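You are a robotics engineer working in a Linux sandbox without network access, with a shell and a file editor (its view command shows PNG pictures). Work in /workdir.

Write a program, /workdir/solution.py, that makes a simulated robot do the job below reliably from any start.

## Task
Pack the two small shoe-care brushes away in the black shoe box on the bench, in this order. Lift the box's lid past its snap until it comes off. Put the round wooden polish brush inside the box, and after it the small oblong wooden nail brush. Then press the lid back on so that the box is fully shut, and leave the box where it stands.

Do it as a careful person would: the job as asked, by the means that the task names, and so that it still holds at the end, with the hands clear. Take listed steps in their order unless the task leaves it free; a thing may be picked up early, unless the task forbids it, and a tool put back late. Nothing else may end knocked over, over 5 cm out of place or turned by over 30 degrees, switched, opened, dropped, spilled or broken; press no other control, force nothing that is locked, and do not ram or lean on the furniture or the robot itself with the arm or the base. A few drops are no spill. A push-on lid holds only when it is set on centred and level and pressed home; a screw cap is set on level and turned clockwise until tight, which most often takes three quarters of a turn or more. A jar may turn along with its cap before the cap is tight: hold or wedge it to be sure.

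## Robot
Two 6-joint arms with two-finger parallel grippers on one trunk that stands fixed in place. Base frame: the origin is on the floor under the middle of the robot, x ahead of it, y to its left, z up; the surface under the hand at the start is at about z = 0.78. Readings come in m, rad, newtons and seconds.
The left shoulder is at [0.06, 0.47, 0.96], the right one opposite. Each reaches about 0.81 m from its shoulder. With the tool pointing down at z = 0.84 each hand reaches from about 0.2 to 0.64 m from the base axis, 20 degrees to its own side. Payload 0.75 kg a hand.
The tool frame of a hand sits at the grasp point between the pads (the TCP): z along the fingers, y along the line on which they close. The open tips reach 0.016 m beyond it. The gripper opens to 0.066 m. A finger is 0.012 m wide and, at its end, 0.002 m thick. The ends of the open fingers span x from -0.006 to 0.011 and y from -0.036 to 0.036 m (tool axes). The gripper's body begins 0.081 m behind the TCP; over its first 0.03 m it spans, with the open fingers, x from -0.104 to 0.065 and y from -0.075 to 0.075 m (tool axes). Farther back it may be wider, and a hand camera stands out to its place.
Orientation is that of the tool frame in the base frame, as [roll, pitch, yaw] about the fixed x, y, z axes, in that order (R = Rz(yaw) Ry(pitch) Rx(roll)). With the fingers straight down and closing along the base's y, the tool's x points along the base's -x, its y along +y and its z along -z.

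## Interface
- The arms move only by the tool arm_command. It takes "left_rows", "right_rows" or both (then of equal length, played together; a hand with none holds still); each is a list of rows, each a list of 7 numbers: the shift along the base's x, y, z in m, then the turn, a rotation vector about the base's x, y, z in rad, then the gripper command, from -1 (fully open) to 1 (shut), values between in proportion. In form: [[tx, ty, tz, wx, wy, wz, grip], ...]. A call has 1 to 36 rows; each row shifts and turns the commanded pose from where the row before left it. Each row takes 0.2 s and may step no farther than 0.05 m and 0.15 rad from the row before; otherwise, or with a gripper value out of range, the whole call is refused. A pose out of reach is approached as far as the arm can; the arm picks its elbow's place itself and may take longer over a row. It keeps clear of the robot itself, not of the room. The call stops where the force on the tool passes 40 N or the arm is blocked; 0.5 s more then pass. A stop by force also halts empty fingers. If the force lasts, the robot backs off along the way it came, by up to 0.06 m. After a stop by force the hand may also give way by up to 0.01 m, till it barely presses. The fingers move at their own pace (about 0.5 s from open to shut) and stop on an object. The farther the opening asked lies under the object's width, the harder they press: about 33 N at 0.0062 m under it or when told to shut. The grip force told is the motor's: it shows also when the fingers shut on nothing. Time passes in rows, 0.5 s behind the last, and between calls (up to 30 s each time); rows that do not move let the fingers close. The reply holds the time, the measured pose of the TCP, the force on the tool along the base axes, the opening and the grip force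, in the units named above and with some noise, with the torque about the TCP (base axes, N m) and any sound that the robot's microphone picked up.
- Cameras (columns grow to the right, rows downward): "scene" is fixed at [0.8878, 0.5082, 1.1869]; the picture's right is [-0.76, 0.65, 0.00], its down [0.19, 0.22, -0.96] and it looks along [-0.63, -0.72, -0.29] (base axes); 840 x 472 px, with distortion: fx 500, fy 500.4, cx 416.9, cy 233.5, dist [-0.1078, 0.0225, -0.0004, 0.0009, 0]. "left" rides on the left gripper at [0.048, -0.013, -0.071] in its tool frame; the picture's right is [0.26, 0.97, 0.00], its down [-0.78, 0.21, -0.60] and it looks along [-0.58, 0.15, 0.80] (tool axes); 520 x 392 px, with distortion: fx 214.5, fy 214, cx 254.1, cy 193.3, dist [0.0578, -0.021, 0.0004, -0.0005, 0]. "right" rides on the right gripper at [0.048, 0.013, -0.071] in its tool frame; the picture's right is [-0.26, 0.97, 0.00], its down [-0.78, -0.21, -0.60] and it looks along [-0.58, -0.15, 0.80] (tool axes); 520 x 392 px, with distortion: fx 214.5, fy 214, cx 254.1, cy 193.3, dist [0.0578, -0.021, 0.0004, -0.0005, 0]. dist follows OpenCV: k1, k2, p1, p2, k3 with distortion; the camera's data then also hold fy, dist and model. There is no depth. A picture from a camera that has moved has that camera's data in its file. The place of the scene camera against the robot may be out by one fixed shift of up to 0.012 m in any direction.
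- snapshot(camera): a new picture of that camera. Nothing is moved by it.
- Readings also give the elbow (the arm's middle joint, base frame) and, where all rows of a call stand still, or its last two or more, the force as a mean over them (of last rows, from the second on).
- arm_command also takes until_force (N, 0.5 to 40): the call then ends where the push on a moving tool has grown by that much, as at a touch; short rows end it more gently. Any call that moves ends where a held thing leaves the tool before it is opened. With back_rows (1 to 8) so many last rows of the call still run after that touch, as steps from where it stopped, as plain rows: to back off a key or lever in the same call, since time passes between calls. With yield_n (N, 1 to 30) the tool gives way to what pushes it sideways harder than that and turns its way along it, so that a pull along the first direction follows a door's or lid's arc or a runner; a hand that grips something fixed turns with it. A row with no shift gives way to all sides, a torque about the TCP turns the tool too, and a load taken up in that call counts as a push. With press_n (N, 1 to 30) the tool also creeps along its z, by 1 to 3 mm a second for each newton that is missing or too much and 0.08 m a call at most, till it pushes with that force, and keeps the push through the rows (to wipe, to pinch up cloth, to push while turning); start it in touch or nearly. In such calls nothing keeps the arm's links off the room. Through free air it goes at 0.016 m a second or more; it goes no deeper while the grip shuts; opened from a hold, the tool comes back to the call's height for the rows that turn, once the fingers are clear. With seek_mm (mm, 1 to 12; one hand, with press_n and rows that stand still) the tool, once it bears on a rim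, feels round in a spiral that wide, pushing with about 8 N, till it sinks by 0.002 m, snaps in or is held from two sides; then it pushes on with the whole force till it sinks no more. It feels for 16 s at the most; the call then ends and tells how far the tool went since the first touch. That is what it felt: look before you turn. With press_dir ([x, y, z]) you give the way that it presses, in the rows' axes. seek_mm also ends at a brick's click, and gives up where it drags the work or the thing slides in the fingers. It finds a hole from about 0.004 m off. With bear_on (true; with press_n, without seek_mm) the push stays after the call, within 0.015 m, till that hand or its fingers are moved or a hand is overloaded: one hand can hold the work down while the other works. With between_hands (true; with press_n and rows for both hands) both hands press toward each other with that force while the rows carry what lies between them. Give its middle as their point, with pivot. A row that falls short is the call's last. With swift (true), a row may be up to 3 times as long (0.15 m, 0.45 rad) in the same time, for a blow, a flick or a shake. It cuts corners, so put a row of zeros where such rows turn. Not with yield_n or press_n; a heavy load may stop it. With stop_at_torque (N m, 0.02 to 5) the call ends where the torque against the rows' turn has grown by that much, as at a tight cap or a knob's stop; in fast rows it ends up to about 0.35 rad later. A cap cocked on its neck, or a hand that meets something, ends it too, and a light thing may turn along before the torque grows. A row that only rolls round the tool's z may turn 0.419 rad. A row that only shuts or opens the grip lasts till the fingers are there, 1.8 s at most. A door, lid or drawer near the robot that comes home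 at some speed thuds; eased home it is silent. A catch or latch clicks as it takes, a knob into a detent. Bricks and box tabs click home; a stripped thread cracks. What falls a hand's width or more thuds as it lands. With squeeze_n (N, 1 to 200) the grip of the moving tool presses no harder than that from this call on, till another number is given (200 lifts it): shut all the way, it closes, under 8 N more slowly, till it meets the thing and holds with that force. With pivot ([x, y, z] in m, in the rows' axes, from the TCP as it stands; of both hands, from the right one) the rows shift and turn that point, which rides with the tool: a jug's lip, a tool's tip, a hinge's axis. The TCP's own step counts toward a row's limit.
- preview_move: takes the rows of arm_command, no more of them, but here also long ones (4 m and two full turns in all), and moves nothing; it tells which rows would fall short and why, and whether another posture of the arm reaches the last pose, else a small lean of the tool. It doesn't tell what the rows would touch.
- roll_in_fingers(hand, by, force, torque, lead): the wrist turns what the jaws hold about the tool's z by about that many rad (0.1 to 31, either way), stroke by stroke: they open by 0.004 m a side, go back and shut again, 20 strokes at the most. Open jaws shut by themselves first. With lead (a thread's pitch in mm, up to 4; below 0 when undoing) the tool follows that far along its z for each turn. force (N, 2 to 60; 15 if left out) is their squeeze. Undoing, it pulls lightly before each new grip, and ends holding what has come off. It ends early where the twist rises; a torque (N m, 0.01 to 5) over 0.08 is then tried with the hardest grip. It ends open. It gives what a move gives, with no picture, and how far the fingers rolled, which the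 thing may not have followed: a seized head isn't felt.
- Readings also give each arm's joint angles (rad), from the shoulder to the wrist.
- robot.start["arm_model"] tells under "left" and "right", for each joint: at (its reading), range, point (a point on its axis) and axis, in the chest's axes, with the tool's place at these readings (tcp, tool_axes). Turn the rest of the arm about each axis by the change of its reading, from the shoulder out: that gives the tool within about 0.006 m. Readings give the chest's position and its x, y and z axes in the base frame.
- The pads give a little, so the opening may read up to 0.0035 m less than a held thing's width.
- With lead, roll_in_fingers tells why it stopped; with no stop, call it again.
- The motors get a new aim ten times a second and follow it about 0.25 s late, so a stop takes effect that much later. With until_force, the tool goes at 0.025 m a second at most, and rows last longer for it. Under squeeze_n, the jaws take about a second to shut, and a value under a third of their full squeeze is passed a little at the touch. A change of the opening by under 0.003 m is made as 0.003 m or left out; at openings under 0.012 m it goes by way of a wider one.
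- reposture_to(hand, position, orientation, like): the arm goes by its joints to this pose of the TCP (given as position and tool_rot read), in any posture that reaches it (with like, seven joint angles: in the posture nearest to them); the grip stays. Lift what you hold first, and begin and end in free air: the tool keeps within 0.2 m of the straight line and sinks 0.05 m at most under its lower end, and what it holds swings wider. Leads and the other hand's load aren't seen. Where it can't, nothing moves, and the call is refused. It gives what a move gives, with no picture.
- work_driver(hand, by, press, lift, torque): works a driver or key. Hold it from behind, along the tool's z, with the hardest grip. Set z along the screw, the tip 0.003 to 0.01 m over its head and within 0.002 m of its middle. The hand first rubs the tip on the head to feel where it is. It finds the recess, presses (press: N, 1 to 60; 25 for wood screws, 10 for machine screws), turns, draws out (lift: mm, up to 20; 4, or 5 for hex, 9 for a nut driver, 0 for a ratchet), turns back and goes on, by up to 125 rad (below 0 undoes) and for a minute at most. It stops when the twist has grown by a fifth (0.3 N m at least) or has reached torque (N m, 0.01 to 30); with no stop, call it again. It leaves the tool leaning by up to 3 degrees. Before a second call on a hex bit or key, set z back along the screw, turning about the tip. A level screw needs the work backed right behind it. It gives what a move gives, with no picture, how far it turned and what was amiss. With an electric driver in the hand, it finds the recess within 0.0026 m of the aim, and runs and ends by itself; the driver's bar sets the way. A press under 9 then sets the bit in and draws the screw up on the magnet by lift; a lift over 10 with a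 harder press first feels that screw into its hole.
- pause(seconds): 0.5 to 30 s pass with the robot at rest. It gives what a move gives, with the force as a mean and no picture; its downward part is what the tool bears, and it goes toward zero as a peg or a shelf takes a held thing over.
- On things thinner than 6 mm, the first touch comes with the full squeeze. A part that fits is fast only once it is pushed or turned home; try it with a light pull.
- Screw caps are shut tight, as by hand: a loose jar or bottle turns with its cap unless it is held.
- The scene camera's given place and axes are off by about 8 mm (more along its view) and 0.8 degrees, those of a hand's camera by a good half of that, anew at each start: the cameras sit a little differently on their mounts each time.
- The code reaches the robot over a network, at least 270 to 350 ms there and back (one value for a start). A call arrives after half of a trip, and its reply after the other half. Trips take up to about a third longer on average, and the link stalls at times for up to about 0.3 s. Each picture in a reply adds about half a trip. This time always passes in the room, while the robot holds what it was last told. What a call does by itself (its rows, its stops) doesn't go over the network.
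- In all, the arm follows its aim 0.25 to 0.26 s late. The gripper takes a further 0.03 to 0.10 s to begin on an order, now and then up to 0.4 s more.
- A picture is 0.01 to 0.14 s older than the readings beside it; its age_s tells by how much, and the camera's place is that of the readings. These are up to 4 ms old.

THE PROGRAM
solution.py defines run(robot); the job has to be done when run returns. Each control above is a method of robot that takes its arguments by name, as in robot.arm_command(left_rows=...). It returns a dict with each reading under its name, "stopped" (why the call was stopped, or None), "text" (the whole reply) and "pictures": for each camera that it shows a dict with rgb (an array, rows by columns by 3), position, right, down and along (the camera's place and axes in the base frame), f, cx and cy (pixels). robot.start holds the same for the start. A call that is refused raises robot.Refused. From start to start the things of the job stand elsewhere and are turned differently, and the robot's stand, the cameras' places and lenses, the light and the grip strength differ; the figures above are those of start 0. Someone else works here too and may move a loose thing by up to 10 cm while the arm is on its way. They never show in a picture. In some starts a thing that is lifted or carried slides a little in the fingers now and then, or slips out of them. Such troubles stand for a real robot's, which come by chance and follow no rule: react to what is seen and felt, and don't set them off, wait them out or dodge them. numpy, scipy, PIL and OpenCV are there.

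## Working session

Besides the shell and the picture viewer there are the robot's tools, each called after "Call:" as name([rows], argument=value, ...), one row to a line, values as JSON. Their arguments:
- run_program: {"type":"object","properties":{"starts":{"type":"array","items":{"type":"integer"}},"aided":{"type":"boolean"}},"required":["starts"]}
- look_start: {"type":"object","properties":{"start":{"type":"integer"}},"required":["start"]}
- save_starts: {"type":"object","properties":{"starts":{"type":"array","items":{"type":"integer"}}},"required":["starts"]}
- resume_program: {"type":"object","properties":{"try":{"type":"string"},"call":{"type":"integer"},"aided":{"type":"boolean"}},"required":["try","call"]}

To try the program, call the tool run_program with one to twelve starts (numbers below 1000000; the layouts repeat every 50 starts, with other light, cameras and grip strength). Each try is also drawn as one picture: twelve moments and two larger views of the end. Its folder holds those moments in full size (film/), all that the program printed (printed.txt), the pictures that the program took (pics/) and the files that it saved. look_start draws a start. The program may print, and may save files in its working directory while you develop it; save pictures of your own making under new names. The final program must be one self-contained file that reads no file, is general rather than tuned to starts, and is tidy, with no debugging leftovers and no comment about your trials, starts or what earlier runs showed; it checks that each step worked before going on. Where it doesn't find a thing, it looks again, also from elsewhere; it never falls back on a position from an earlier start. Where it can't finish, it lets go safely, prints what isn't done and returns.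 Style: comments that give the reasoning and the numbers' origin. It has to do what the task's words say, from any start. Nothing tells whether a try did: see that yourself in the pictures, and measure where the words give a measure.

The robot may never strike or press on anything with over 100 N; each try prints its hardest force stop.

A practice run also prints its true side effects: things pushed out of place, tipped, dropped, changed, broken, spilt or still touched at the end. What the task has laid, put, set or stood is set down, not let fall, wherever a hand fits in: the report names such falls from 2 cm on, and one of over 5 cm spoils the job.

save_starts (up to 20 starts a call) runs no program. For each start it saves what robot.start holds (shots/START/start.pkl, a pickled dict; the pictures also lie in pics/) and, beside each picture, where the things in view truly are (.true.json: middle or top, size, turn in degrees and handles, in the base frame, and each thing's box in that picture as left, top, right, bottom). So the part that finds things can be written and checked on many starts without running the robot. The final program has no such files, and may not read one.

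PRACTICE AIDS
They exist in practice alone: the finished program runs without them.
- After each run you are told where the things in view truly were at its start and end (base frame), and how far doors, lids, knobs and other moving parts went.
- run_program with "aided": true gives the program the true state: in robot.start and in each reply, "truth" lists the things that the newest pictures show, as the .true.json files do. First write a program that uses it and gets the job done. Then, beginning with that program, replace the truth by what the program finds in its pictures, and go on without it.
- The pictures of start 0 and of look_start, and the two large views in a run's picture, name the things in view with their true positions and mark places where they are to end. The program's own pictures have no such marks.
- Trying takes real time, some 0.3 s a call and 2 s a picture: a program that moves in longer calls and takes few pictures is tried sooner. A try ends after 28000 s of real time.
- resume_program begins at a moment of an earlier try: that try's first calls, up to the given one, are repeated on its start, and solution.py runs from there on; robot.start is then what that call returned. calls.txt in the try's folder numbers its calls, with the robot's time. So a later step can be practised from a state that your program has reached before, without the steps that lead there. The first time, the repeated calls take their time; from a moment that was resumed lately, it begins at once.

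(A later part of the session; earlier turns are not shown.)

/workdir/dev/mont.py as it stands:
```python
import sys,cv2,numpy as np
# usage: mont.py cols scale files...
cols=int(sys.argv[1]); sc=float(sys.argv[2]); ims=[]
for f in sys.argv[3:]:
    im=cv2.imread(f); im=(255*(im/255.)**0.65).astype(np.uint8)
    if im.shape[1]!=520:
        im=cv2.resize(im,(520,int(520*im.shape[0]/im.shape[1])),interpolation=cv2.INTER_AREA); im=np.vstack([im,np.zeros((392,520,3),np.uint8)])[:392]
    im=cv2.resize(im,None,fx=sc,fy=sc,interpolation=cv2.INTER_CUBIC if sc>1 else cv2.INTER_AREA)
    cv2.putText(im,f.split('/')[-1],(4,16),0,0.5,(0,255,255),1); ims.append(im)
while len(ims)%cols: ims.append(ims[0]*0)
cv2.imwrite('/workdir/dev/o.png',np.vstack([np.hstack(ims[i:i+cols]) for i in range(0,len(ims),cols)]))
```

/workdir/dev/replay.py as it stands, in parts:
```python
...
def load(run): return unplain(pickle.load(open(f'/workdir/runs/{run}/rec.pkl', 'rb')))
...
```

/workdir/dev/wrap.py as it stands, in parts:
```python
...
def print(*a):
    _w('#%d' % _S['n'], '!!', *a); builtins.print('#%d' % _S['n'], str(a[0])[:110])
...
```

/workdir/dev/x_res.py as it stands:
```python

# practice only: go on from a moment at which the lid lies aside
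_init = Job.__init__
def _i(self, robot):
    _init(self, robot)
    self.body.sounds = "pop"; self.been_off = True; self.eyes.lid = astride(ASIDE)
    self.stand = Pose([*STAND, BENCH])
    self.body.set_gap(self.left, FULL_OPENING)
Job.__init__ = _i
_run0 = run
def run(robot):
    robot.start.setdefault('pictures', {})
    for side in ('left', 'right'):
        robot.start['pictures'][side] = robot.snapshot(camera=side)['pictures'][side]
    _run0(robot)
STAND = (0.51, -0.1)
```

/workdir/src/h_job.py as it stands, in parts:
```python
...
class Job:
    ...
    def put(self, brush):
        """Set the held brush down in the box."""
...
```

View /workdir/dev/o.png

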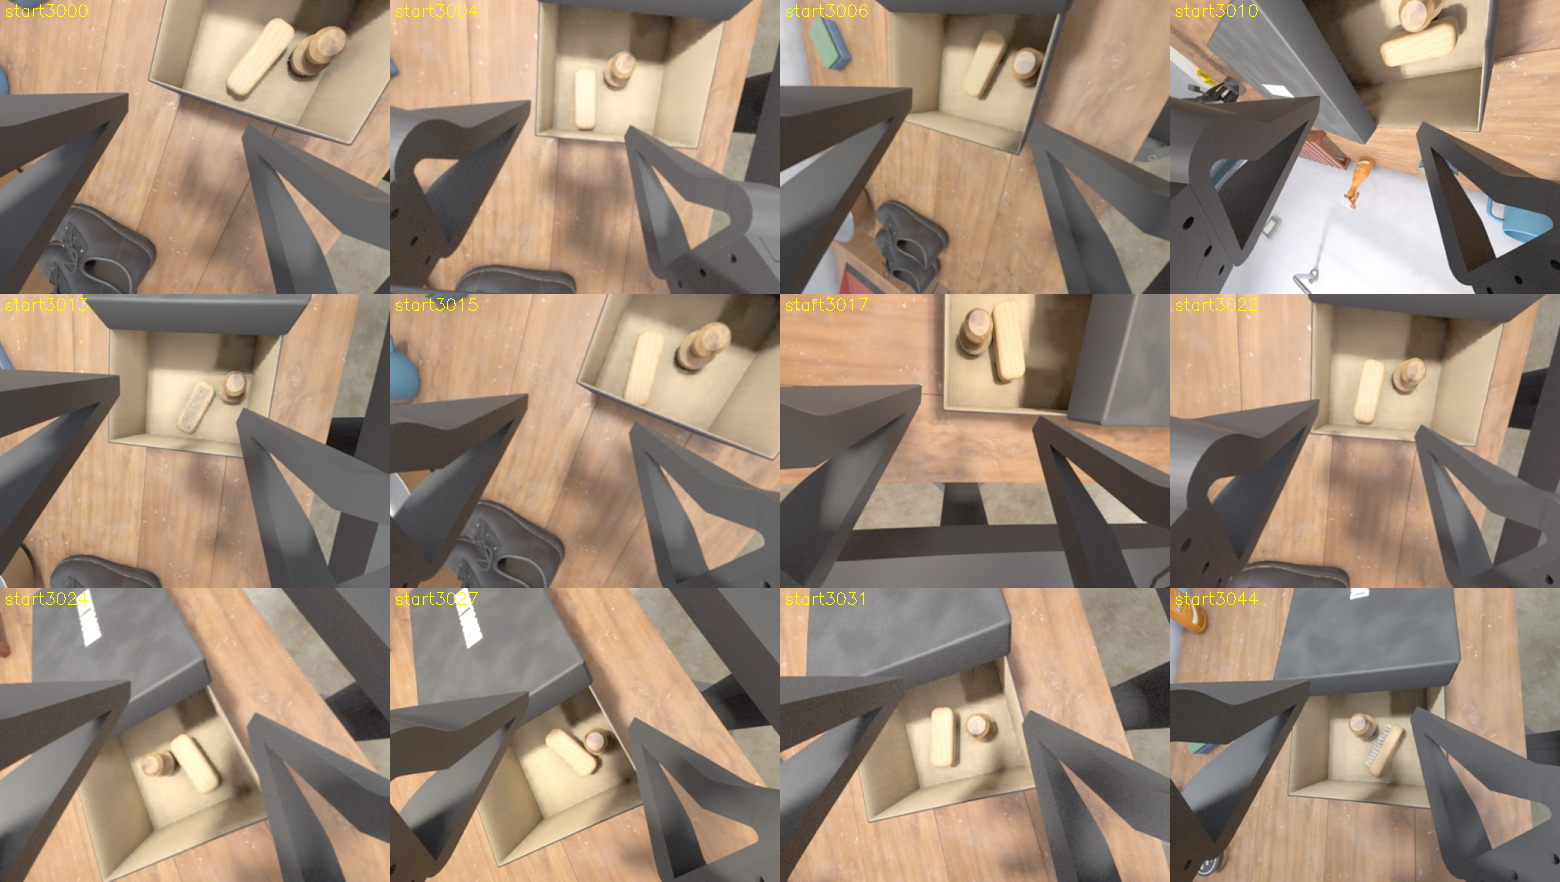

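Call:
run_program(starts=[4001,4002,4005,4008,4009,4012,4014,4016,4018,4020,4021,4023])

```text
start 4001: the program ran to its end; ended at 290 s after 138 calls; force stops 0; side effects: none; picture: runs/059_start4001/film.png
truly, at the start (base frame, m): shoe box middle [0.46, -0.05, 0.838], turned -90.0 degrees; round polish brush middle [0.542, 0.164, 0.811], turned 26.0 degrees; nail brush middle [0.268, 0.145, 0.797], turned 22.0 degrees; box lid middle [0.46, -0.05, 0.882], turned -90.0 degrees
truly, at the end (base frame, m): shoe box middle [0.46, -0.046, 0.838], turned -89.0 degrees; box lid middle [0.46, -0.046, 0.882], turned -89.0 degrees
Done.

start 4002: the program ran to its end; ended at 318 s after 153 calls; force stops 0; side effects: none; picture: runs/059_start4002/film.png
truly, at the start (base frame, m): shoe box middle [0.46, -0.1, 0.838], turned -90.0 degrees; round polish brush middle [0.579, 0.183, 0.811], turned -55.0 degrees; nail brush middle [0.299, 0.2, 0.797], turned 173.0 degrees; box lid middle [0.46, -0.1, 0.882], turned -90.0 degrees
truly, at the end (base frame, m): shoe box middle [0.465, -0.094, 0.838], turned -90.0 degrees; box lid middle [0.465, -0.094, 0.882], turned -90.0 degrees
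Setback: the round polish brush is not where it was
Done.

start 4005: the program ran to its end; ended at 262 s after 136 calls; force stops 0; side effects: none; picture: runs/059_start4005/film.png
truly, at the start (base frame, m): shoe box middle [0.51, -0.1, 0.838], turned -90.0 degrees; round polish brush middle [0.586, 0.233, 0.811], turned 57.0 degrees; nail brush middle [0.34, 0.21, 0.797], turned -31.0 degrees; crumb of dried mud middle [0.565, -0.77, 0.786], turned -50.0 degrees; box lid middle [0.51, -0.1, 0.882], turned -90.0 degrees; crumb of dried mud middle [0.556, -0.847, 0.787], turned 30.0 degrees; crumb of dried mud middle [0.577, -0.819, 0.785], turned -10.0 degrees
truly, at the end (base frame, m): shoe box middle [0.518, -0.094, 0.838], turned -90.0 degrees; box lid middle [0.518, -0.094, 0.882], turned -90.0 degrees
truly, parts that move: left bench drawer slides from 0 (shut) to 320 (open) mm: 0 at the start, 0 to 0 on the way, 0 at the end
Done.

start 4008: the program ran to its end; ended at 280 s after 137 calls; force stops 0; side effects: none; picture: runs/059_start4008/film.png
truly, at the start (base frame, m): shoe box middle [0.46, -0.1, 0.838], turned -90.0 degrees; round polish brush middle [0.575, 0.146, 0.811], turned 146.0 degrees; nail brush middle [0.344, 0.159, 0.797], turned -160.0 degrees; box lid middle [0.46, -0.1, 0.882], turned -90.0 degrees
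truly, at the end (base frame, m): shoe box middle [0.465, -0.098, 0.838], turned -90.0 degrees; box lid middle [0.465, -0.098, 0.882], turned -90.0 degrees
truly, parts that move: left bench drawer slides from 0 (shut) to 320 (open) mm: 0 at the start, 0 to 0 on the way, 0 at the end
Done.

start 4009: the program ran to its end; ended at 306 s after 148 calls; force stops 0; side effects: none; picture: runs/059_start4009/film.png
truly, at the start (base frame, m): shoe box middle [0.46, -0.05, 0.838], turned -90.0 degrees; round polish brush middle [0.517, 0.193, 0.811], turned -172.0 degrees; nail brush middle [0.358, 0.251, 0.797], turned -81.0 degrees; box lid middle [0.46, -0.05, 0.882], turned -90.0 degrees
truly, at the end (base frame, m): shoe box middle [0.464, -0.038, 0.838], turned -90.0 degrees; box lid middle [0.464, -0.038, 0.882], turned -90.0 degrees
truly, parts that move: left bench drawer slides from 0 (shut) to 320 (open) mm: 0 at the start, 0 to 0 on the way, 0 at the end
Setback: the round polish brush is not where it was
Done.

start 4012: the program ran to its end; ended at 287 s after 138 calls; force stops 0; side effects: none; picture: runs/059_start4012/film.png
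truly, at the start (base frame, m): shoe box middle [0.46, -0.05, 0.838], turned -90.0 degrees; round polish brush middle [0.626, 0.158, 0.811], turned -107.0 degrees; nail brush middle [0.305, 0.202, 0.797], turned -180.0 degrees; box lid middle [0.46, -0.05, 0.882], turned -90.0 degrees
truly, at the end (base frame, m): shoe box middle [0.458, -0.053, 0.838], turned -91.0 degrees; box lid middle [0.458, -0.053, 0.882], turned -91.0 degrees
Done.

start 4014: the program ran to its end; ended at 446 s after 207 calls; force stops 0; side effects: round polish brush was let fall 2 cm into its place; nail brush was let fall 5 cm into its place; picture: runs/059_start4014/film.png
truly, at the start (base frame, m): shoe box middle [0.51, -0.15, 0.838], turned -90.0 degrees; round polish brush middle [0.605, 0.058, 0.811], turned 24.0 degrees; nail brush middle [0.572, 0.17, 0.797], turned -169.0 degrees; box lid middle [0.51, -0.15, 0.882], turned -90.0 degrees
truly, at the end (base frame, m): shoe box middle [0.513, -0.137, 0.838], turned -93.0 degrees; box lid middle [0.513, -0.137, 0.882], turned -93.0 degrees
truly, parts that move: left bench drawer slides from 0 (shut) to 320 (open) mm: 0 at the start, 0 to 0 on the way, 0 at the end
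Setback: the round polish brush is not where it was
Setback: the round polish brush cannot be reached
Setback: the round polish brush is not where it was
Setback: the round polish brush cannot be reached
Setback: the round polish brush cannot be reached
Setback: the round polish brush is not where it was
Done.

start 4016: the program ran to its end; ended at 280 s after 139 calls; force stops 0; side effects: none; picture: runs/059_start4016/film.png
truly, at the start (base frame, m): shoe box middle [0.46, -0.1, 0.838], turned -90.0 degrees; round polish brush middle [0.484, 0.155, 0.811], turned -153.0 degrees; nail brush middle [0.369, 0.194, 0.797], turned -52.0 degrees; box lid middle [0.46, -0.1, 0.882], turned -90.0 degrees
truly, at the end (base frame, m): shoe box middle [0.465, -0.096, 0.838], turned -91.0 degrees; box lid middle [0.465, -0.096, 0.882], turned -90.0 degrees
Done.

start 4018: the program ran to its end; ended at 315 s after 159 calls; force stops 0; side effects: none; picture: runs/059_start4018/film.png
truly, at the start (base frame, m): shoe box middle [0.46, -0.05, 0.838], turned -90.0 degrees; round polish brush middle [0.536, 0.15, 0.811], turned -44.0 degrees; nail brush middle [0.305, 0.255, 0.797], turned -108.0 degrees; box lid middle [0.46, -0.05, 0.882], turned -90.0 degrees
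truly, at the end (base frame, m): shoe box middle [0.467, -0.046, 0.838], turned -89.0 degrees; box lid middle [0.467, -0.046, 0.882], turned -89.0 degrees
truly, parts that move: left bench drawer slides from 0 (shut) to 320 (open) mm: 0 at the start, 0 to 0 on the way, 0 at the end
Setback: stopped in row 6 (right hand): the held thing left the tool
Done.

start 4020: the program ran to its end; ended at 287 s after 140 calls; force stops 0; side effects: nail brush was let fall 3 cm into its place; picture: runs/059_start4020/film.png
truly, at the start (base frame, m): shoe box middle [0.51, -0.1, 0.838], turned -90.0 degrees; round polish brush middle [0.59, 0.26, 0.811], turned 132.0 degrees; nail brush middle [0.545, 0.104, 0.797], turned 171.0 degrees; box lid middle [0.51, -0.1, 0.882], turned -90.0 degrees
truly, at the end (base frame, m): shoe box middle [0.515, -0.091, 0.838], turned -90.0 degrees; box lid middle [0.515, -0.091, 0.882], turned -90.0 degrees
truly, parts that move: right bench drawer slides from 0 (shut) to 320 (open) mm: 0 at the start, 0 to 0 on the way, 0 at the end; left bench drawer slides from 0 (shut) to 320 (open) mm: 0 at the start, 0 to 0 on the way, 0 at the end
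Done.

start 4021: the program ran to its end; ended at 297 s after 143 calls; force stops 0; side effects: nail brush was let fall 3 cm into its place; picture: runs/059_start4021/film.png
truly, at the start (base frame, m): shoe box middle [0.46, -0.15, 0.838], turned -90.0 degrees; round polish brush middle [0.522, 0.107, 0.811], turned -19.0 degrees; nail brush middle [0.488, 0.206, 0.797], turned -89.0 degrees; box lid middle [0.46, -0.15, 0.882], turned -90.0 degrees
truly, at the end (base frame, m): shoe box middle [0.459, -0.15, 0.838], turned -90.0 degrees; box lid middle [0.459, -0.15, 0.882], turned -90.0 degrees
truly, parts that move: left bench drawer slides from 0 (shut) to 320 (open) mm: 0 at the start, 0 to 0 on the way, 0 at the end
Done.

start 4023: the program ran to its end; ended at 318 s after 155 calls; force stops 0; side effects: none; picture: runs/059_start4023/film.png
truly, at the start (base frame, m): shoe box middle [0.46, -0.05, 0.838], turned -90.0 degrees; round polish brush middle [0.512, 0.163, 0.811], turned 94.0 degrees; nail brush middle [0.366, 0.31, 0.797], turned 146.0 degrees; box lid middle [0.46, -0.05, 0.882], turned -90.0 degrees
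truly, at the end (base frame, m): shoe box middle [0.454, -0.061, 0.838], turned -89.0 degrees; box lid middle [0.454, -0.061, 0.882], turned -89.0 degrees
Setback: stopped in row 4 (left hand): the held thing left the tool
Done.
```

Call:
run_program(starts=[4025,4026,4028,4029,4032,4033,4034,4035,4037,4038,4039,4040])

```text
start 4025: the program ran to its end; ended at 339 s after 155 calls; force stops 0; side effects: none; picture: runs/060_start4025/film.png
truly, at the start (base frame, m): shoe box middle [0.51, -0.1, 0.838], turned -90.0 degrees; round polish brush middle [0.607, 0.2, 0.811], turned -89.0 degrees; nail brush middle [0.348, 0.258, 0.797], turned -109.0 degrees; box lid middle [0.51, -0.1, 0.882], turned -90.0 degrees
truly, at the end (base frame, m): shoe box middle [0.509, -0.091, 0.838], turned -89.0 degrees; box lid middle [0.508, -0.092, 0.883], turned -89.0 degrees
truly, parts that move: left bench drawer slides from 0 (shut) to 320 (open) mm: 0 at the start, 0 to 0 on the way, 0 at the end
Setback: stopped in row 5 (left hand): the held thing left the tool
Done.

start 4026: the program ran to its end; ended at 480 s after 186 calls; force stops 0; side effects: none; picture: runs/060_start4026/film.png
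truly, at the start (base frame, m): shoe box middle [0.46, -0.1, 0.838], turned -90.0 degrees; round polish brush middle [0.608, 0.08, 0.811], turned -22.0 degrees; nail brush middle [0.36, 0.191, 0.797], turned -147.0 degrees; box lid middle [0.46, -0.1, 0.882], turned -90.0 degrees
truly, at the end (base frame, m): shoe box middle [0.47, -0.131, 0.838], turned -89.0 degrees; round polish brush middle [0.605, -0.012, 0.811], turned -20.0 degrees; nail brush middle [0.36, 0.191, 0.797], turned -147.0 degrees; box lid middle [0.472, -0.266, 0.885], turned -89.0 degrees; black polish lid middle [0.805, 0.22, 0.799], turned -90.0 degrees; black polish tin middle [0.805, 0.22, 0.79], turned -90.0 degrees; black school shoe middle [0.611, 0.387, 0.822], turned -89.0 degrees; sponge middle [0.87, -0.04, 0.796]; plastic bath mug middle [0.942, 0.151, 0.838], turned -100.0 degrees; black school shoe middle [0.622, 0.501, 0.823], turned -87.0 degrees
truly, parts that move: left bench drawer slides from 0 (shut) to 320 (open) mm: 0 at the start, 0 to 0 on the way, 0 at the end
Setback: the round polish brush is not where it was
Setback: the round polish brush cannot be reached
Setback: the round polish brush cannot be reached
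Setback: the round polish brush cannot be reached
Setback: the round polish brush cannot be reached
Setback: the round polish brush cannot be reached
Setback: the round polish brush cannot be reached
Setback: the round polish brush cannot be reached
Setback: the round polish brush cannot be reached
Setback: the round polish brush cannot be reached
Not done: put the round polish brush in; put the nail brush in; press the lid back on

start 4028: the program ran to its end; ended at 282 s after 134 calls; force stops 0; side effects: none; picture: runs/060_start4028/film.png
truly, at the start (base frame, m): shoe box middle [0.51, -0.05, 0.838], turned -90.0 degrees; round polish brush middle [0.642, 0.203, 0.811], turned 62.0 degrees; nail brush middle [0.35, 0.113, 0.797], turned -145.0 degrees; box lid middle [0.51, -0.05, 0.882], turned -90.0 degrees
truly, at the end (base frame, m): shoe box middle [0.519, -0.041, 0.838], turned -89.0 degrees; box lid middle [0.519, -0.041, 0.882], turned -89.0 degrees
truly, parts that move: right bench drawer slides from 0 (shut) to 320 (open) mm: 0 at the start, 0 to 0 on the way, 0 at the end; left bench drawer slides from 0 (shut) to 320 (open) mm: 0 at the start, 0 to 0 on the way, 0 at the end
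Done.

start 4029: the program ran to its end; ended at 303 s after 151 calls; force stops 0; side effects: none; picture: runs/060_start4029/film.png
truly, at the start (base frame, m): shoe box middle [0.46, -0.1, 0.838], turned -90.0 degrees; round polish brush middle [0.578, 0.121, 0.811], turned -39.0 degrees; nail brush middle [0.396, 0.287, 0.797], turned -13.0 degrees; box lid middle [0.46, -0.1, 0.882], turned -90.0 degrees; left bench drawer middle [0.448, 0.15, 0.672], slid to 0.0 (shut 0.0, open 0.32)
truly, at the end (base frame, m): shoe box middle [0.463, -0.093, 0.838], turned -90.0 degrees; box lid middle [0.463, -0.093, 0.882], turned -90.0 degrees; left bench drawer middle [0.448, 0.15, 0.672], slid to 0.0 (shut 0.0, open 0.32)
truly, parts that move: left bench drawer slides from 0 (shut) to 320 (open) mm: 0 at the start, 0 to 0 on the way, 0 at the end
Setback: the round polish brush is not where it was
Done.

start 4032: the program ran to its end; ended at 270 s after 138 calls; force stops 0; side effects: nail brush was let fall 3 cm into its place; picture: runs/060_start4032/film.png
truly, at the start (base frame, m): shoe box middle [0.46, -0.15, 0.838], turned -90.0 degrees; round polish brush middle [0.551, 0.083, 0.811], turned -39.0 degrees; nail brush middle [0.493, 0.191, 0.797], turned -34.0 degrees; box lid middle [0.46, -0.15, 0.882], turned -90.0 degrees
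truly, at the end (base frame, m): shoe box middle [0.46, -0.148, 0.838], turned -90.0 degrees; box lid middle [0.46, -0.148, 0.882], turned -90.0 degrees
Done.

start 4033: the program ran to its end; ended at 312 s after 146 calls; force stops 0; side effects: nail brush was let fall 3 cm into its place; picture: runs/060_start4033/film.png
truly, at the start (base frame, m): shoe box middle [0.51, -0.1, 0.838], turned -90.0 degrees; round polish brush middle [0.593, 0.166, 0.811], turned -99.0 degrees; nail brush middle [0.369, 0.185, 0.797], turned 27.0 degrees; box lid middle [0.51, -0.1, 0.882], turned -90.0 degrees; left bench drawer middle [0.498, 0.15, 0.672], slid to 0.0 (shut 0.0, open 0.32)
truly, at the end (base frame, m): shoe box middle [0.513, -0.091, 0.838], turned -90.0 degrees; box lid middle [0.513, -0.091, 0.882], turned -90.0 degrees
truly, parts that move: left bench drawer slides from 0 (shut) to 320 (open) mm: 0 at the start, 0 to 0 on the way, 0 at the end; right bench drawer slides from 0 (shut) to 320 (open) mm: 0 at the start, 0 to 0 on the way, 0 at the end
Setback: the nail brush is not where it was
Done.

start 4034: the program ran to its end; ended at 275 s after 140 calls; force stops 0; side effects: none; picture: runs/060_start4034/film.png
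truly, at the start (base frame, m): shoe box middle [0.46, -0.1, 0.838], turned -90.0 degrees; round polish brush middle [0.556, 0.107, 0.811], turned 82.0 degrees; nail brush middle [0.265, 0.104, 0.797], turned -113.0 degrees; box lid middle [0.46, -0.1, 0.882], turned -90.0 degrees
truly, at the end (base frame, m): shoe box middle [0.465, -0.09, 0.838], turned -90.0 degrees; box lid middle [0.465, -0.09, 0.882], turned -90.0 degrees
truly, parts that move: left bench drawer slides from 0 (shut) to 320 (open) mm: 0 at the start, 0 to 0 on the way, 0 at the end
Done.

start 4035: the program ran to its end; ended at 279 s after 141 calls; force stops 0; side effects: none; picture: runs/060_start4035/film.png
truly, at the start (base frame, m): shoe box middle [0.46, -0.05, 0.838], turned -90.0 degrees; round polish brush middle [0.581, 0.167, 0.811], turned -126.0 degrees; nail brush middle [0.278, 0.19, 0.797], turned 97.0 degrees; box lid middle [0.46, -0.05, 0.882], turned -90.0 degrees
truly, at the end (base frame, m): shoe box middle [0.462, -0.046, 0.838], turned -89.0 degrees; box lid middle [0.462, -0.046, 0.882], turned -89.0 degrees
truly, parts that move: left bench drawer slides from 0 (shut) to 320 (open) mm: 0 at the start, 0 to 0 on the way, 0 at the end
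Done.

start 4037: the program ran to its end; ended at 274 s after 145 calls; force stops 0; side effects: none; picture: runs/060_start4037/film.png
truly, at the start (base frame, m): shoe box middle [0.46, -0.1, 0.838], turned -90.0 degrees; round polish brush middle [0.523, 0.189, 0.811], turned 59.0 degrees; nail brush middle [0.303, 0.1, 0.797], turned 110.0 degrees; box lid middle [0.46, -0.1, 0.882], turned -90.0 degrees
truly, at the end (base frame, m): shoe box middle [0.464, -0.091, 0.838], turned -89.0 degrees; box lid middle [0.464, -0.091, 0.882], turned -89.0 degrees
Done.

start 4038: the program ran to its end; ended at 317 s after 151 calls; force stops 0; side effects: none; picture: runs/060_start4038/film.png
truly, at the start (base frame, m): shoe box middle [0.46, -0.1, 0.838], turned -90.0 degrees; round polish brush middle [0.559, 0.18, 0.811], turned -170.0 degrees; nail brush middle [0.341, 0.178, 0.797], turned 45.0 degrees; box lid middle [0.46, -0.1, 0.882], turned -90.0 degrees
truly, at the end (base frame, m): shoe box middle [0.459, -0.098, 0.838], turned -90.0 degrees; box lid middle [0.459, -0.098, 0.882], turned -90.0 degrees
truly, parts that move: left bench drawer slides from 0 (shut) to 320 (open) mm: 0 at the start, 0 to 0 on the way, 0 at the end
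Setback: the round polish brush is not where it was
Done.

start 4039: the program ran to its end; ended at 286 s after 142 calls; force stops 0; side effects: none; picture: runs/060_start4039/film.png
truly, at the start (base frame, m): shoe box middle [0.46, -0.1, 0.838], turned -90.0 degrees; round polish brush middle [0.571, 0.195, 0.811], turned 146.0 degrees; nail brush middle [0.309, 0.108, 0.797], turned 5.0 degrees; box lid middle [0.46, -0.1, 0.882], turned -90.0 degrees
truly, at the end (base frame, m): shoe box middle [0.463, -0.095, 0.838], turned -90.0 degrees; box lid middle [0.463, -0.095, 0.882], turned -90.0 degrees
Done.

start 4040: the program ran to its end; ended at 317 s after 149 calls; force stops 0; side effects: none; picture: runs/060_start4040/film.png
truly, at the start (base frame, m): shoe box middle [0.46, -0.1, 0.838], turned -90.0 degrees; round polish brush middle [0.538, 0.195, 0.811], turned 23.0 degrees; nail brush middle [0.332, 0.102, 0.797], turned 9.0 degrees; box lid middle [0.46, -0.1, 0.882], turned -90.0 degrees
truly, at the end (base frame, m): shoe box middle [0.468, -0.083, 0.838], turned -90.0 degrees; box lid middle [0.468, -0.083, 0.882], turned -91.0 degrees
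truly, parts that move: left bench drawer slides from 0 (shut) to 320 (open) mm: 0 at the start, 0 to 0 on the way, 0 at the end
Setback: stopped in row 1 (right hand): the held thing left the tool
Setback: the round polish brush is not where it was
Done.
```

```bash
cd /workdir
tail -32 runs/060_start4025/calls.txt | tr '\n' ';'; echo; tail -32 runs/060_start4039/calls.txt | tr '\n' ';'; python3 dev/mont.py 2 0.75 $(ls runs/060_start4025/film/* | tail -3) $(ls runs/060_start4025/pics/*right.png | tail -1); ls runs/060_start4025/film/
```

```text
124 261.5 s arm_command;125 263.1 s arm_command;126 266.3 s arm_command;127 269.5 s arm_command;128 269.9 s snapshot;129 275.6 s arm_command;130 276.0 s snapshot;131 276.5 s snapshot;132 285.8 s arm_command;133 286.2 s snapshot;134 286.9 s snapshot;135 289.0 s arm_command;136 290.1 s arm_command;137 296.1 s arm_command;138 300.6 s arm_command;139 302.2 s arm_command;140 303.7 s arm_command;141 308.8 s arm_command;142 309.2 s snapshot;143 309.8 s snapshot;144 315.5 s arm_command;145 318.0 s arm_command;146 320.1 s arm_command;147 322.3 s arm_command;148 324.4 s arm_command;149 326.5 s arm_command;150 328.6 s arm_command;151 330.5 s arm_command;152 335.3 s arm_command;153 335.7 s snapshot;154 336.2 s snapshot;155 338.7 s arm_command;
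111 214.3 s arm_command;112 217.4 s arm_command;113 219.9 s arm_command;114 220.3 s snapshot;115 224.8 s arm_command;116 225.2 s snapshot;117 225.7 s snapshot;118 231.7 s arm_command;119 232.0 s snapshot;120 232.5 s snapshot;121 234.6 s arm_command;122 235.6 s arm_command;123 241.5 s arm_command;124 246.0 s arm_command;125 247.6 s arm_command;126 249.1 s arm_command;127 254.6 s arm_command;128 254.9 s snapshot;129 255.4 s snapshot;130 261.6 s arm_command;131 264.0 s arm_command;132 266.1 s arm_command;133 268.1 s arm_command;134 270.1 s arm_command;135 272.2 s arm_command;136 274.2 s arm_command;137 276.3 s arm_command;138 278.1 s arm_command;139 283.0 s arm_command;140 283.3 s snapshot;141 283.8 s snapshot;142 286.3 s arm_command;00_0s.png
01_24s.png
02_42s.png
03_62s.png
04_84s.png
05_102s.png
06_136s.png
07_163s.png
08_207s.png
09_252s.png
10_302s.png
11_339s.png
```

View /workdir/dev/o.png

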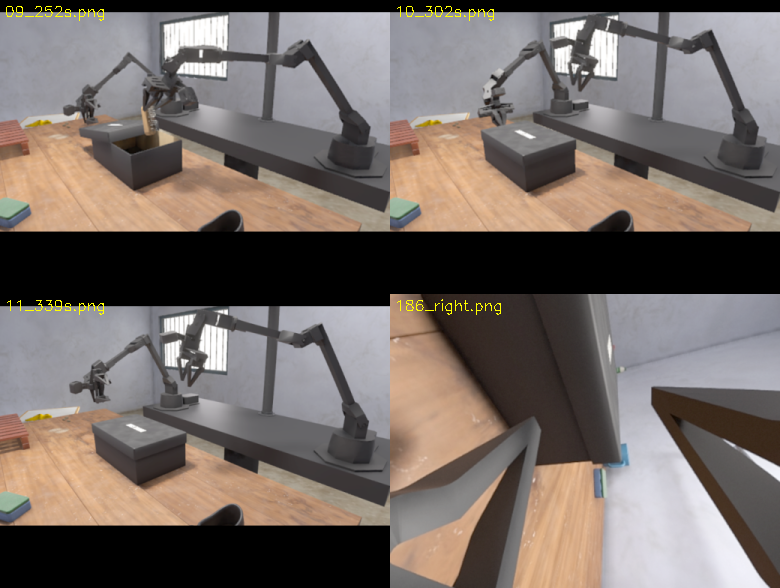

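```bash
cd /workdir; cat > solution.py <<'EOF'
import numpy as np
def run(robot):
    s = robot.start
    print([l for l in s['text'].split('\n') if l.startswith(('heard', 'right_position', 'right_contact', 'stopped'))])
    def tr():
        r = robot.snapshot(camera='left')
        print([(t['name'], t['centre'], t['tilt'], t['foot_top_z']) for t in r.get('truth') or [] if 'box' in t['name']])
    tr()
    if s['right_position'][2] < 0.93 and s['time'] > 328:
        for k in range(4):
            r = robot.arm_command(right_rows=[[0, 0, -0.002, 0, 0, 0, 1]] * 2 + [[0, 0, 0, 0, 0, 0, 1]] * 2)
            print([l for l in r['text'].split('\n') if l.startswith(('heard', 'right_position', 'right_contact', 'stopped'))]); tr()
EOF
```

```text
(no output)
```

Call:
resume_program(try="060_start4025", call=150, aided=true)

```text
start 4025: the program ran to its end; ended at 339 s after 9 calls; force stops 0; side effects: shoe box/cap is still touched; picture: runs/061_start4025/film.png
truly, at the start (base frame, m): shoe box middle [0.51, -0.1, 0.838], turned -90.0 degrees; round polish brush middle [0.607, 0.2, 0.811], turned -89.0 degrees; nail brush middle [0.348, 0.258, 0.797], turned -109.0 degrees; box lid middle [0.51, -0.1, 0.882], turned -90.0 degrees
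truly, at the end (base frame, m): shoe box middle [0.514, -0.087, 0.838], turned -89.0 degrees; box lid middle [0.514, -0.087, 0.883], turned -89.0 degrees; black school shoe middle [0.66, 0.388, 0.822], turned -89.0 degrees; sponge middle [0.92, -0.04, 0.796]
truly, parts that move: left bench drawer slides from 0 (shut) to 320 (open) mm: 0 at the start, 0 to 0 on the way, 0 at the end
['right_position: [0.5004, -0.0841, 0.9226]', 'right_contact_force: [7.5, 7.4, 19.2]']
[('shoe box', [0.512, -0.088, 0.838], 0, [0.78, 0.896]), ('box lid', [0.512, -0.088, 0.883], 0, [0.865, 0.901])]
['right_position: [0.5006, -0.084, 0.9224]', 'right_contact_force: [3.4, 4.0, 23.5]']
[('shoe box', [0.512, -0.088, 0.838], 0, [0.78, 0.896]), ('box lid', [0.512, -0.088, 0.883], 0, [0.865, 0.901])]
['right_position: [0.5012, -0.0836, 0.9223]', 'right_contact_force: [1.9, 0.7, 26.0]']
[('shoe box', [0.513, -0.088, 0.838], 0, [0.78, 0.896]), ('box lid', [0.512, -0.088, 0.883], 0, [0.865, 0.901])]
['right_position: [0.5017, -0.0834, 0.9222]', 'right_contact_force: [4.0, 3.9, 28.9]']
[('shoe box', [0.513, -0.087, 0.838], 0, [0.78, 0.896]), ('box lid', [0.513, -0.087, 0.883], 0, [0.865, 0.901])]
['right_position: [0.5021, -0.0832, 0.9222]', 'right_contact_force: [2.0, 0.9, 30.3]']
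[('shoe box', [0.514, -0.087, 0.838], 0, [0.78, 0.896]), ('box lid', [0.514, -0.087, 0.883], 0, [0.865, 0.901])]
```

Call:
resume_program(try="060_start4025", call=147, aided=true)

```text
start 4025: the program ran to its end; ended at 323 s after 1 calls; force stops 0; side effects: shoe box/cap is still touched; picture: runs/062_start4025/film.png
truly, at the start (base frame, m): shoe box middle [0.51, -0.1, 0.838], turned -90.0 degrees; round polish brush middle [0.607, 0.2, 0.811], turned -89.0 degrees; nail brush middle [0.348, 0.258, 0.797], turned -109.0 degrees; box lid middle [0.51, -0.1, 0.882], turned -90.0 degrees
truly, at the end (base frame, m): shoe box middle [0.514, -0.087, 0.838], turned -89.0 degrees; box lid middle [0.513, -0.087, 0.883], turned -89.0 degrees; black school shoe middle [0.66, 0.388, 0.822], turned -89.0 degrees; sponge middle [0.92, -0.04, 0.796]
truly, parts that move: left bench drawer slides from 0 (shut) to 320 (open) mm: 0 at the start, 0 to 0 on the way, 0 at the end
['right_position: [0.5015, -0.0828, 0.9233]', 'right_contact_force: [7.2, 5.4, 4.5]', 'heard: snap']
[('shoe box', [0.514, -0.087, 0.838], 0, [0.78, 0.896]), ('box lid', [0.513, -0.087, 0.883], 0, [0.865, 0.901])]
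```

```bash
cd /workdir; grep -h -A3 "heard: snap" runs/04[67]*/log.txt runs/036*/log.txt | grep -e snap -e press_lid | sed -e 's/   */ /g' -e 's/ round.*//' -e 's/ nail.*//' -e 's/ box\[.*//' | cut -c1-120 | head -40; grep -h "^end" runs/0[2-5]*/log.txt | grep -o "lid\[[^]]*\]" | awk '{print $(NF)}' | sort | uniq -c
```

```text
#132 >> ['heard: snap']
#132 269s press_lid<close_box R[452 -46 915] F[ 7 7 17] o0.0/26 | lid[471 -44 882 y-89 t0 864-900]
#133 271s press_lid<close_box R[456 -44 964] F[ 0 -2 -9] o0.0/26 | lid[467 -48 882 y-89 t0 864-900]
#138 >> ['heard: snap']
#138 292s press_lid<close_box R[ 495 -154 918] F[ 1 -2 16] o0.0/16 | lid[512 -144 882 y-89 t0 864-900]
#139 294s press_lid<close_box R[ 496 -155 966] F[ 1 0 -8] o0.0/17 | lid[509 -146 882 y-90 t0 864-900]
#140 >> ['heard: snap']
#140 286s press_lid<close_box R[ 460 -149 922] F[-11 -8 12] o0.0/21 | lid[465 -140 882 y-91 t0 864-900]
#141 288s press_lid<close_box R[ 460 -149 922] F[-6 -4 19] o0.0/20 | 
#142 290s press_lid<close_box R[ 462 -150 964] F[ 0 0 -10] o0.0/21 | lid[464 -141 882 y-91 t0 864-900]
#159 >> ['heard: snap']
#159 311s press_lid<close_box R[ 519 -111 921] F[-8 -6 12] o0.0/25 | lid[526 -104 882 y-88 t0 864-900]
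#160 313s press_lid<close_box R[ 519 -111 921] F[ 0 -2 22] o0.0/25 | 
#161 315s press_lid<close_box R[ 520 -110 964] F[-1 -1 -9] o0.0/25 | lid[524 -105 882 y-88 t0 864-900]
#137 >> ['heard: snap']
#137 282s press_lid<close_box R[ 449 -154 921] F[ 4 4 18] o0.0/25 | lid[466 -143 882 y-90 t0 864-900]
#138 284s press_lid<close_box R[ 451 -156 967] F[ 1 1 -8] o0.0/26 |
#135 >> ['heard: snap']
#135 284s press_lid<close_box R[ 449 -152 920] F[-7 -2 11] o0.0/23 | lid[461 -140 882 y-90 t0 864-900]
#136 286s press_lid<close_box R[ 449 -152 920] F[-7 -6 16] o0.0/23 | 
#137 288s press_lid<close_box R[ 450 -152 967] F[ 0 2 -9] o0.0/24 | lid[459 -141 882 y-90 t0 864-900]
#133 >> ['heard: snap']
#133 280s press_lid<close_box R[512 -97 920] F[-5 -4 12] o0.0/18 | lid[515 -92 882 y-90 t0 864-900]
#134 282s press_lid<close_box R[512 -97 920] F[-2 -1 19] o0.0/18 |
#135 284s press_lid<close_box R[513 -99 962] F[ 0 -1 -9] o0.0/18 | lid[512 -94 882 y-90 t0 864-900]
#134 >> ['heard: snap']
#134 262s press_lid<close_box R[515 -99 916] F[13 10 12] o0.0/23 | lid[517 -92 882 y-90 t0 864-900]
#135 264s press_lid<close_box R[514 -99 916] F[10 8 19] o0.0/23 |
#136 266s press_lid<close_box R[515 -96 965] F[ 2 2 -8] o0.0/23 | lid[515 -93 882 y-90 t0 864-900]
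#153 >> ['heard: snap']
#153 348s press_lid<close_box R[ 457 -155 921] F[-3 -1 14] o0.0/25 | lid[464 -152 882 y-90 t0 864-900]
#154 350s press_lid<close_box R[ 457 -155 921] F[-10 -6 15] o0.0/25 | lid[464 -153 882 y-90 t0 864-900]
#155 352s press_lid<close_box R[ 458 -156 966] F[ -1 0 -10] o0.0/25 | lid[460 -156 882 y-91 t0 864-900]
#129 >> ['heard: snap']
#129 272s press_lid<close_box R[463 -53 921] F[-8 -8 11] o0.0/26 | lid[467 -47 882 y-89 t0 864-900]
#130 274s press_lid<close_box R[462 -53 921] F[-1 0 20] o0.0/25 | 
#131 276s press_lid<close_box R[464 -55 963] F[-1 0 -9] o0.0/25 | lid[466 -49 882 y-89 t0 864-900]
#143 >> ['heard: snap']
#143 299s press_lid<close_box R[ 514 -105 918] F[-9 -9 11] o0.0/27 | lid[518 -93 882 y-89 t0 864-900]
#144 302s press_lid<close_box R[ 514 -104 917] F[-11 -10 16] o0.0/26 | 
      1 751-1010]
      1 770-951]
      1 778-993]
      1 779-957]
      2 780-961]
      1 781-1109]
      1 836-932]
      4 838-932]
      1 839-932]
      2 840-932]
      3 859-932]
    143 864-900]
      3 865-901]
```

```bash
cd /workdir
python3 - <<'EOF'
import glob,json,numpy as np,collections
S=collections.defaultdict(list)
for d in glob.glob('/workdir/shots/*'):
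    T=[]
    for f in glob.glob(d+'/pics/*.true.json'):
        x=json.load(open(f)); T+=x if isinstance(x,list) else x['things']
    b=[t for t in T if t['name']=='shoe box']
    if not b: continue
    for t in T: S[t['name']].append(np.r_[np.array(t['centre'])[:2]-b[0]['centre'][:2],t['size']])
for n,v in S.items():
    v=np.array(v); print('%-28s'%n,len(v),'x',v[:,0].min().round(2),v[:,0].max().round(2),'y',v[:,1].min().round(2),v[:,1].max().round(2),'size',v[0,2:].round(2))
EOF
grep -n "" runs/060_start4026/calls.txt | sed -n 70,92p | tr '\n' ';'; echo; grep -n "" runs/059_start4014/calls.txt | sed -n 70,100p | tr '\n' ';'
```

```text
70:70 119.1 s arm_command;71:71 119.4 s snapshot;72:72 123.4 s arm_command;73:73 123.7 s snapshot;74:74 128.5 s arm_command;75:75 128.8 s snapshot;76:76 134.7 s arm_command;77:77 135.1 s snapshot;78:78 142.1 s arm_command;79:79 142.4 s snapshot;80:80 149.0 s arm_command;81:81 149.3 s snapshot;82:82 154.2 s arm_command;83:83 154.5 s snapshot;84:84 160.7 s arm_command;85:85 161.0 s snapshot;86:86 165.8 s arm_command;87:87 166.1 s snapshot;88:88 178.3 s arm_command;89:89 178.6 s snapshot;90:90 179.1 s snapshot;91:91 182.9 s arm_command;92:92 184.6 s arm_command;
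70:70 114.5 s arm_command;71:71 114.9 s snapshot;72:72 115.4 s snapshot;73:73 118.8 s arm_command;74:74 119.2 s snapshot;75:75 124.4 s arm_command;76:76 124.8 s snapshot;77:77 131.9 s arm_command;78:78 132.3 s snapshot;79:79 139.7 s arm_command;80:80 140.0 s snapshot;81:81 145.3 s arm_command;82:82 145.6 s snapshot;83:83 151.4 s arm_command;84:84 151.8 s snapshot;85:85 157.0 s arm_command;86:86 157.4 s snapshot;87:87 164.0 s arm_command;88:88 164.4 s snapshot;89:89 169.3 s arm_command;90:90 169.7 s snapshot;91:91 170.2 s snapshot;92:92 174.2 s arm_command;93:93 175.9 s arm_command;94:94 177.4 s arm_command;95:95 182.9 s arm_command;96:96 183.3 s snapshot;97:97 188.7 s arm_command;98:98 189.0 s snapshot;99:99 194.5 s arm_command;100:100 194.9 s snapshot;Traceback (most recent call last):
  File "<stdin>", line 9, in <module>
KeyError: 'size'
```

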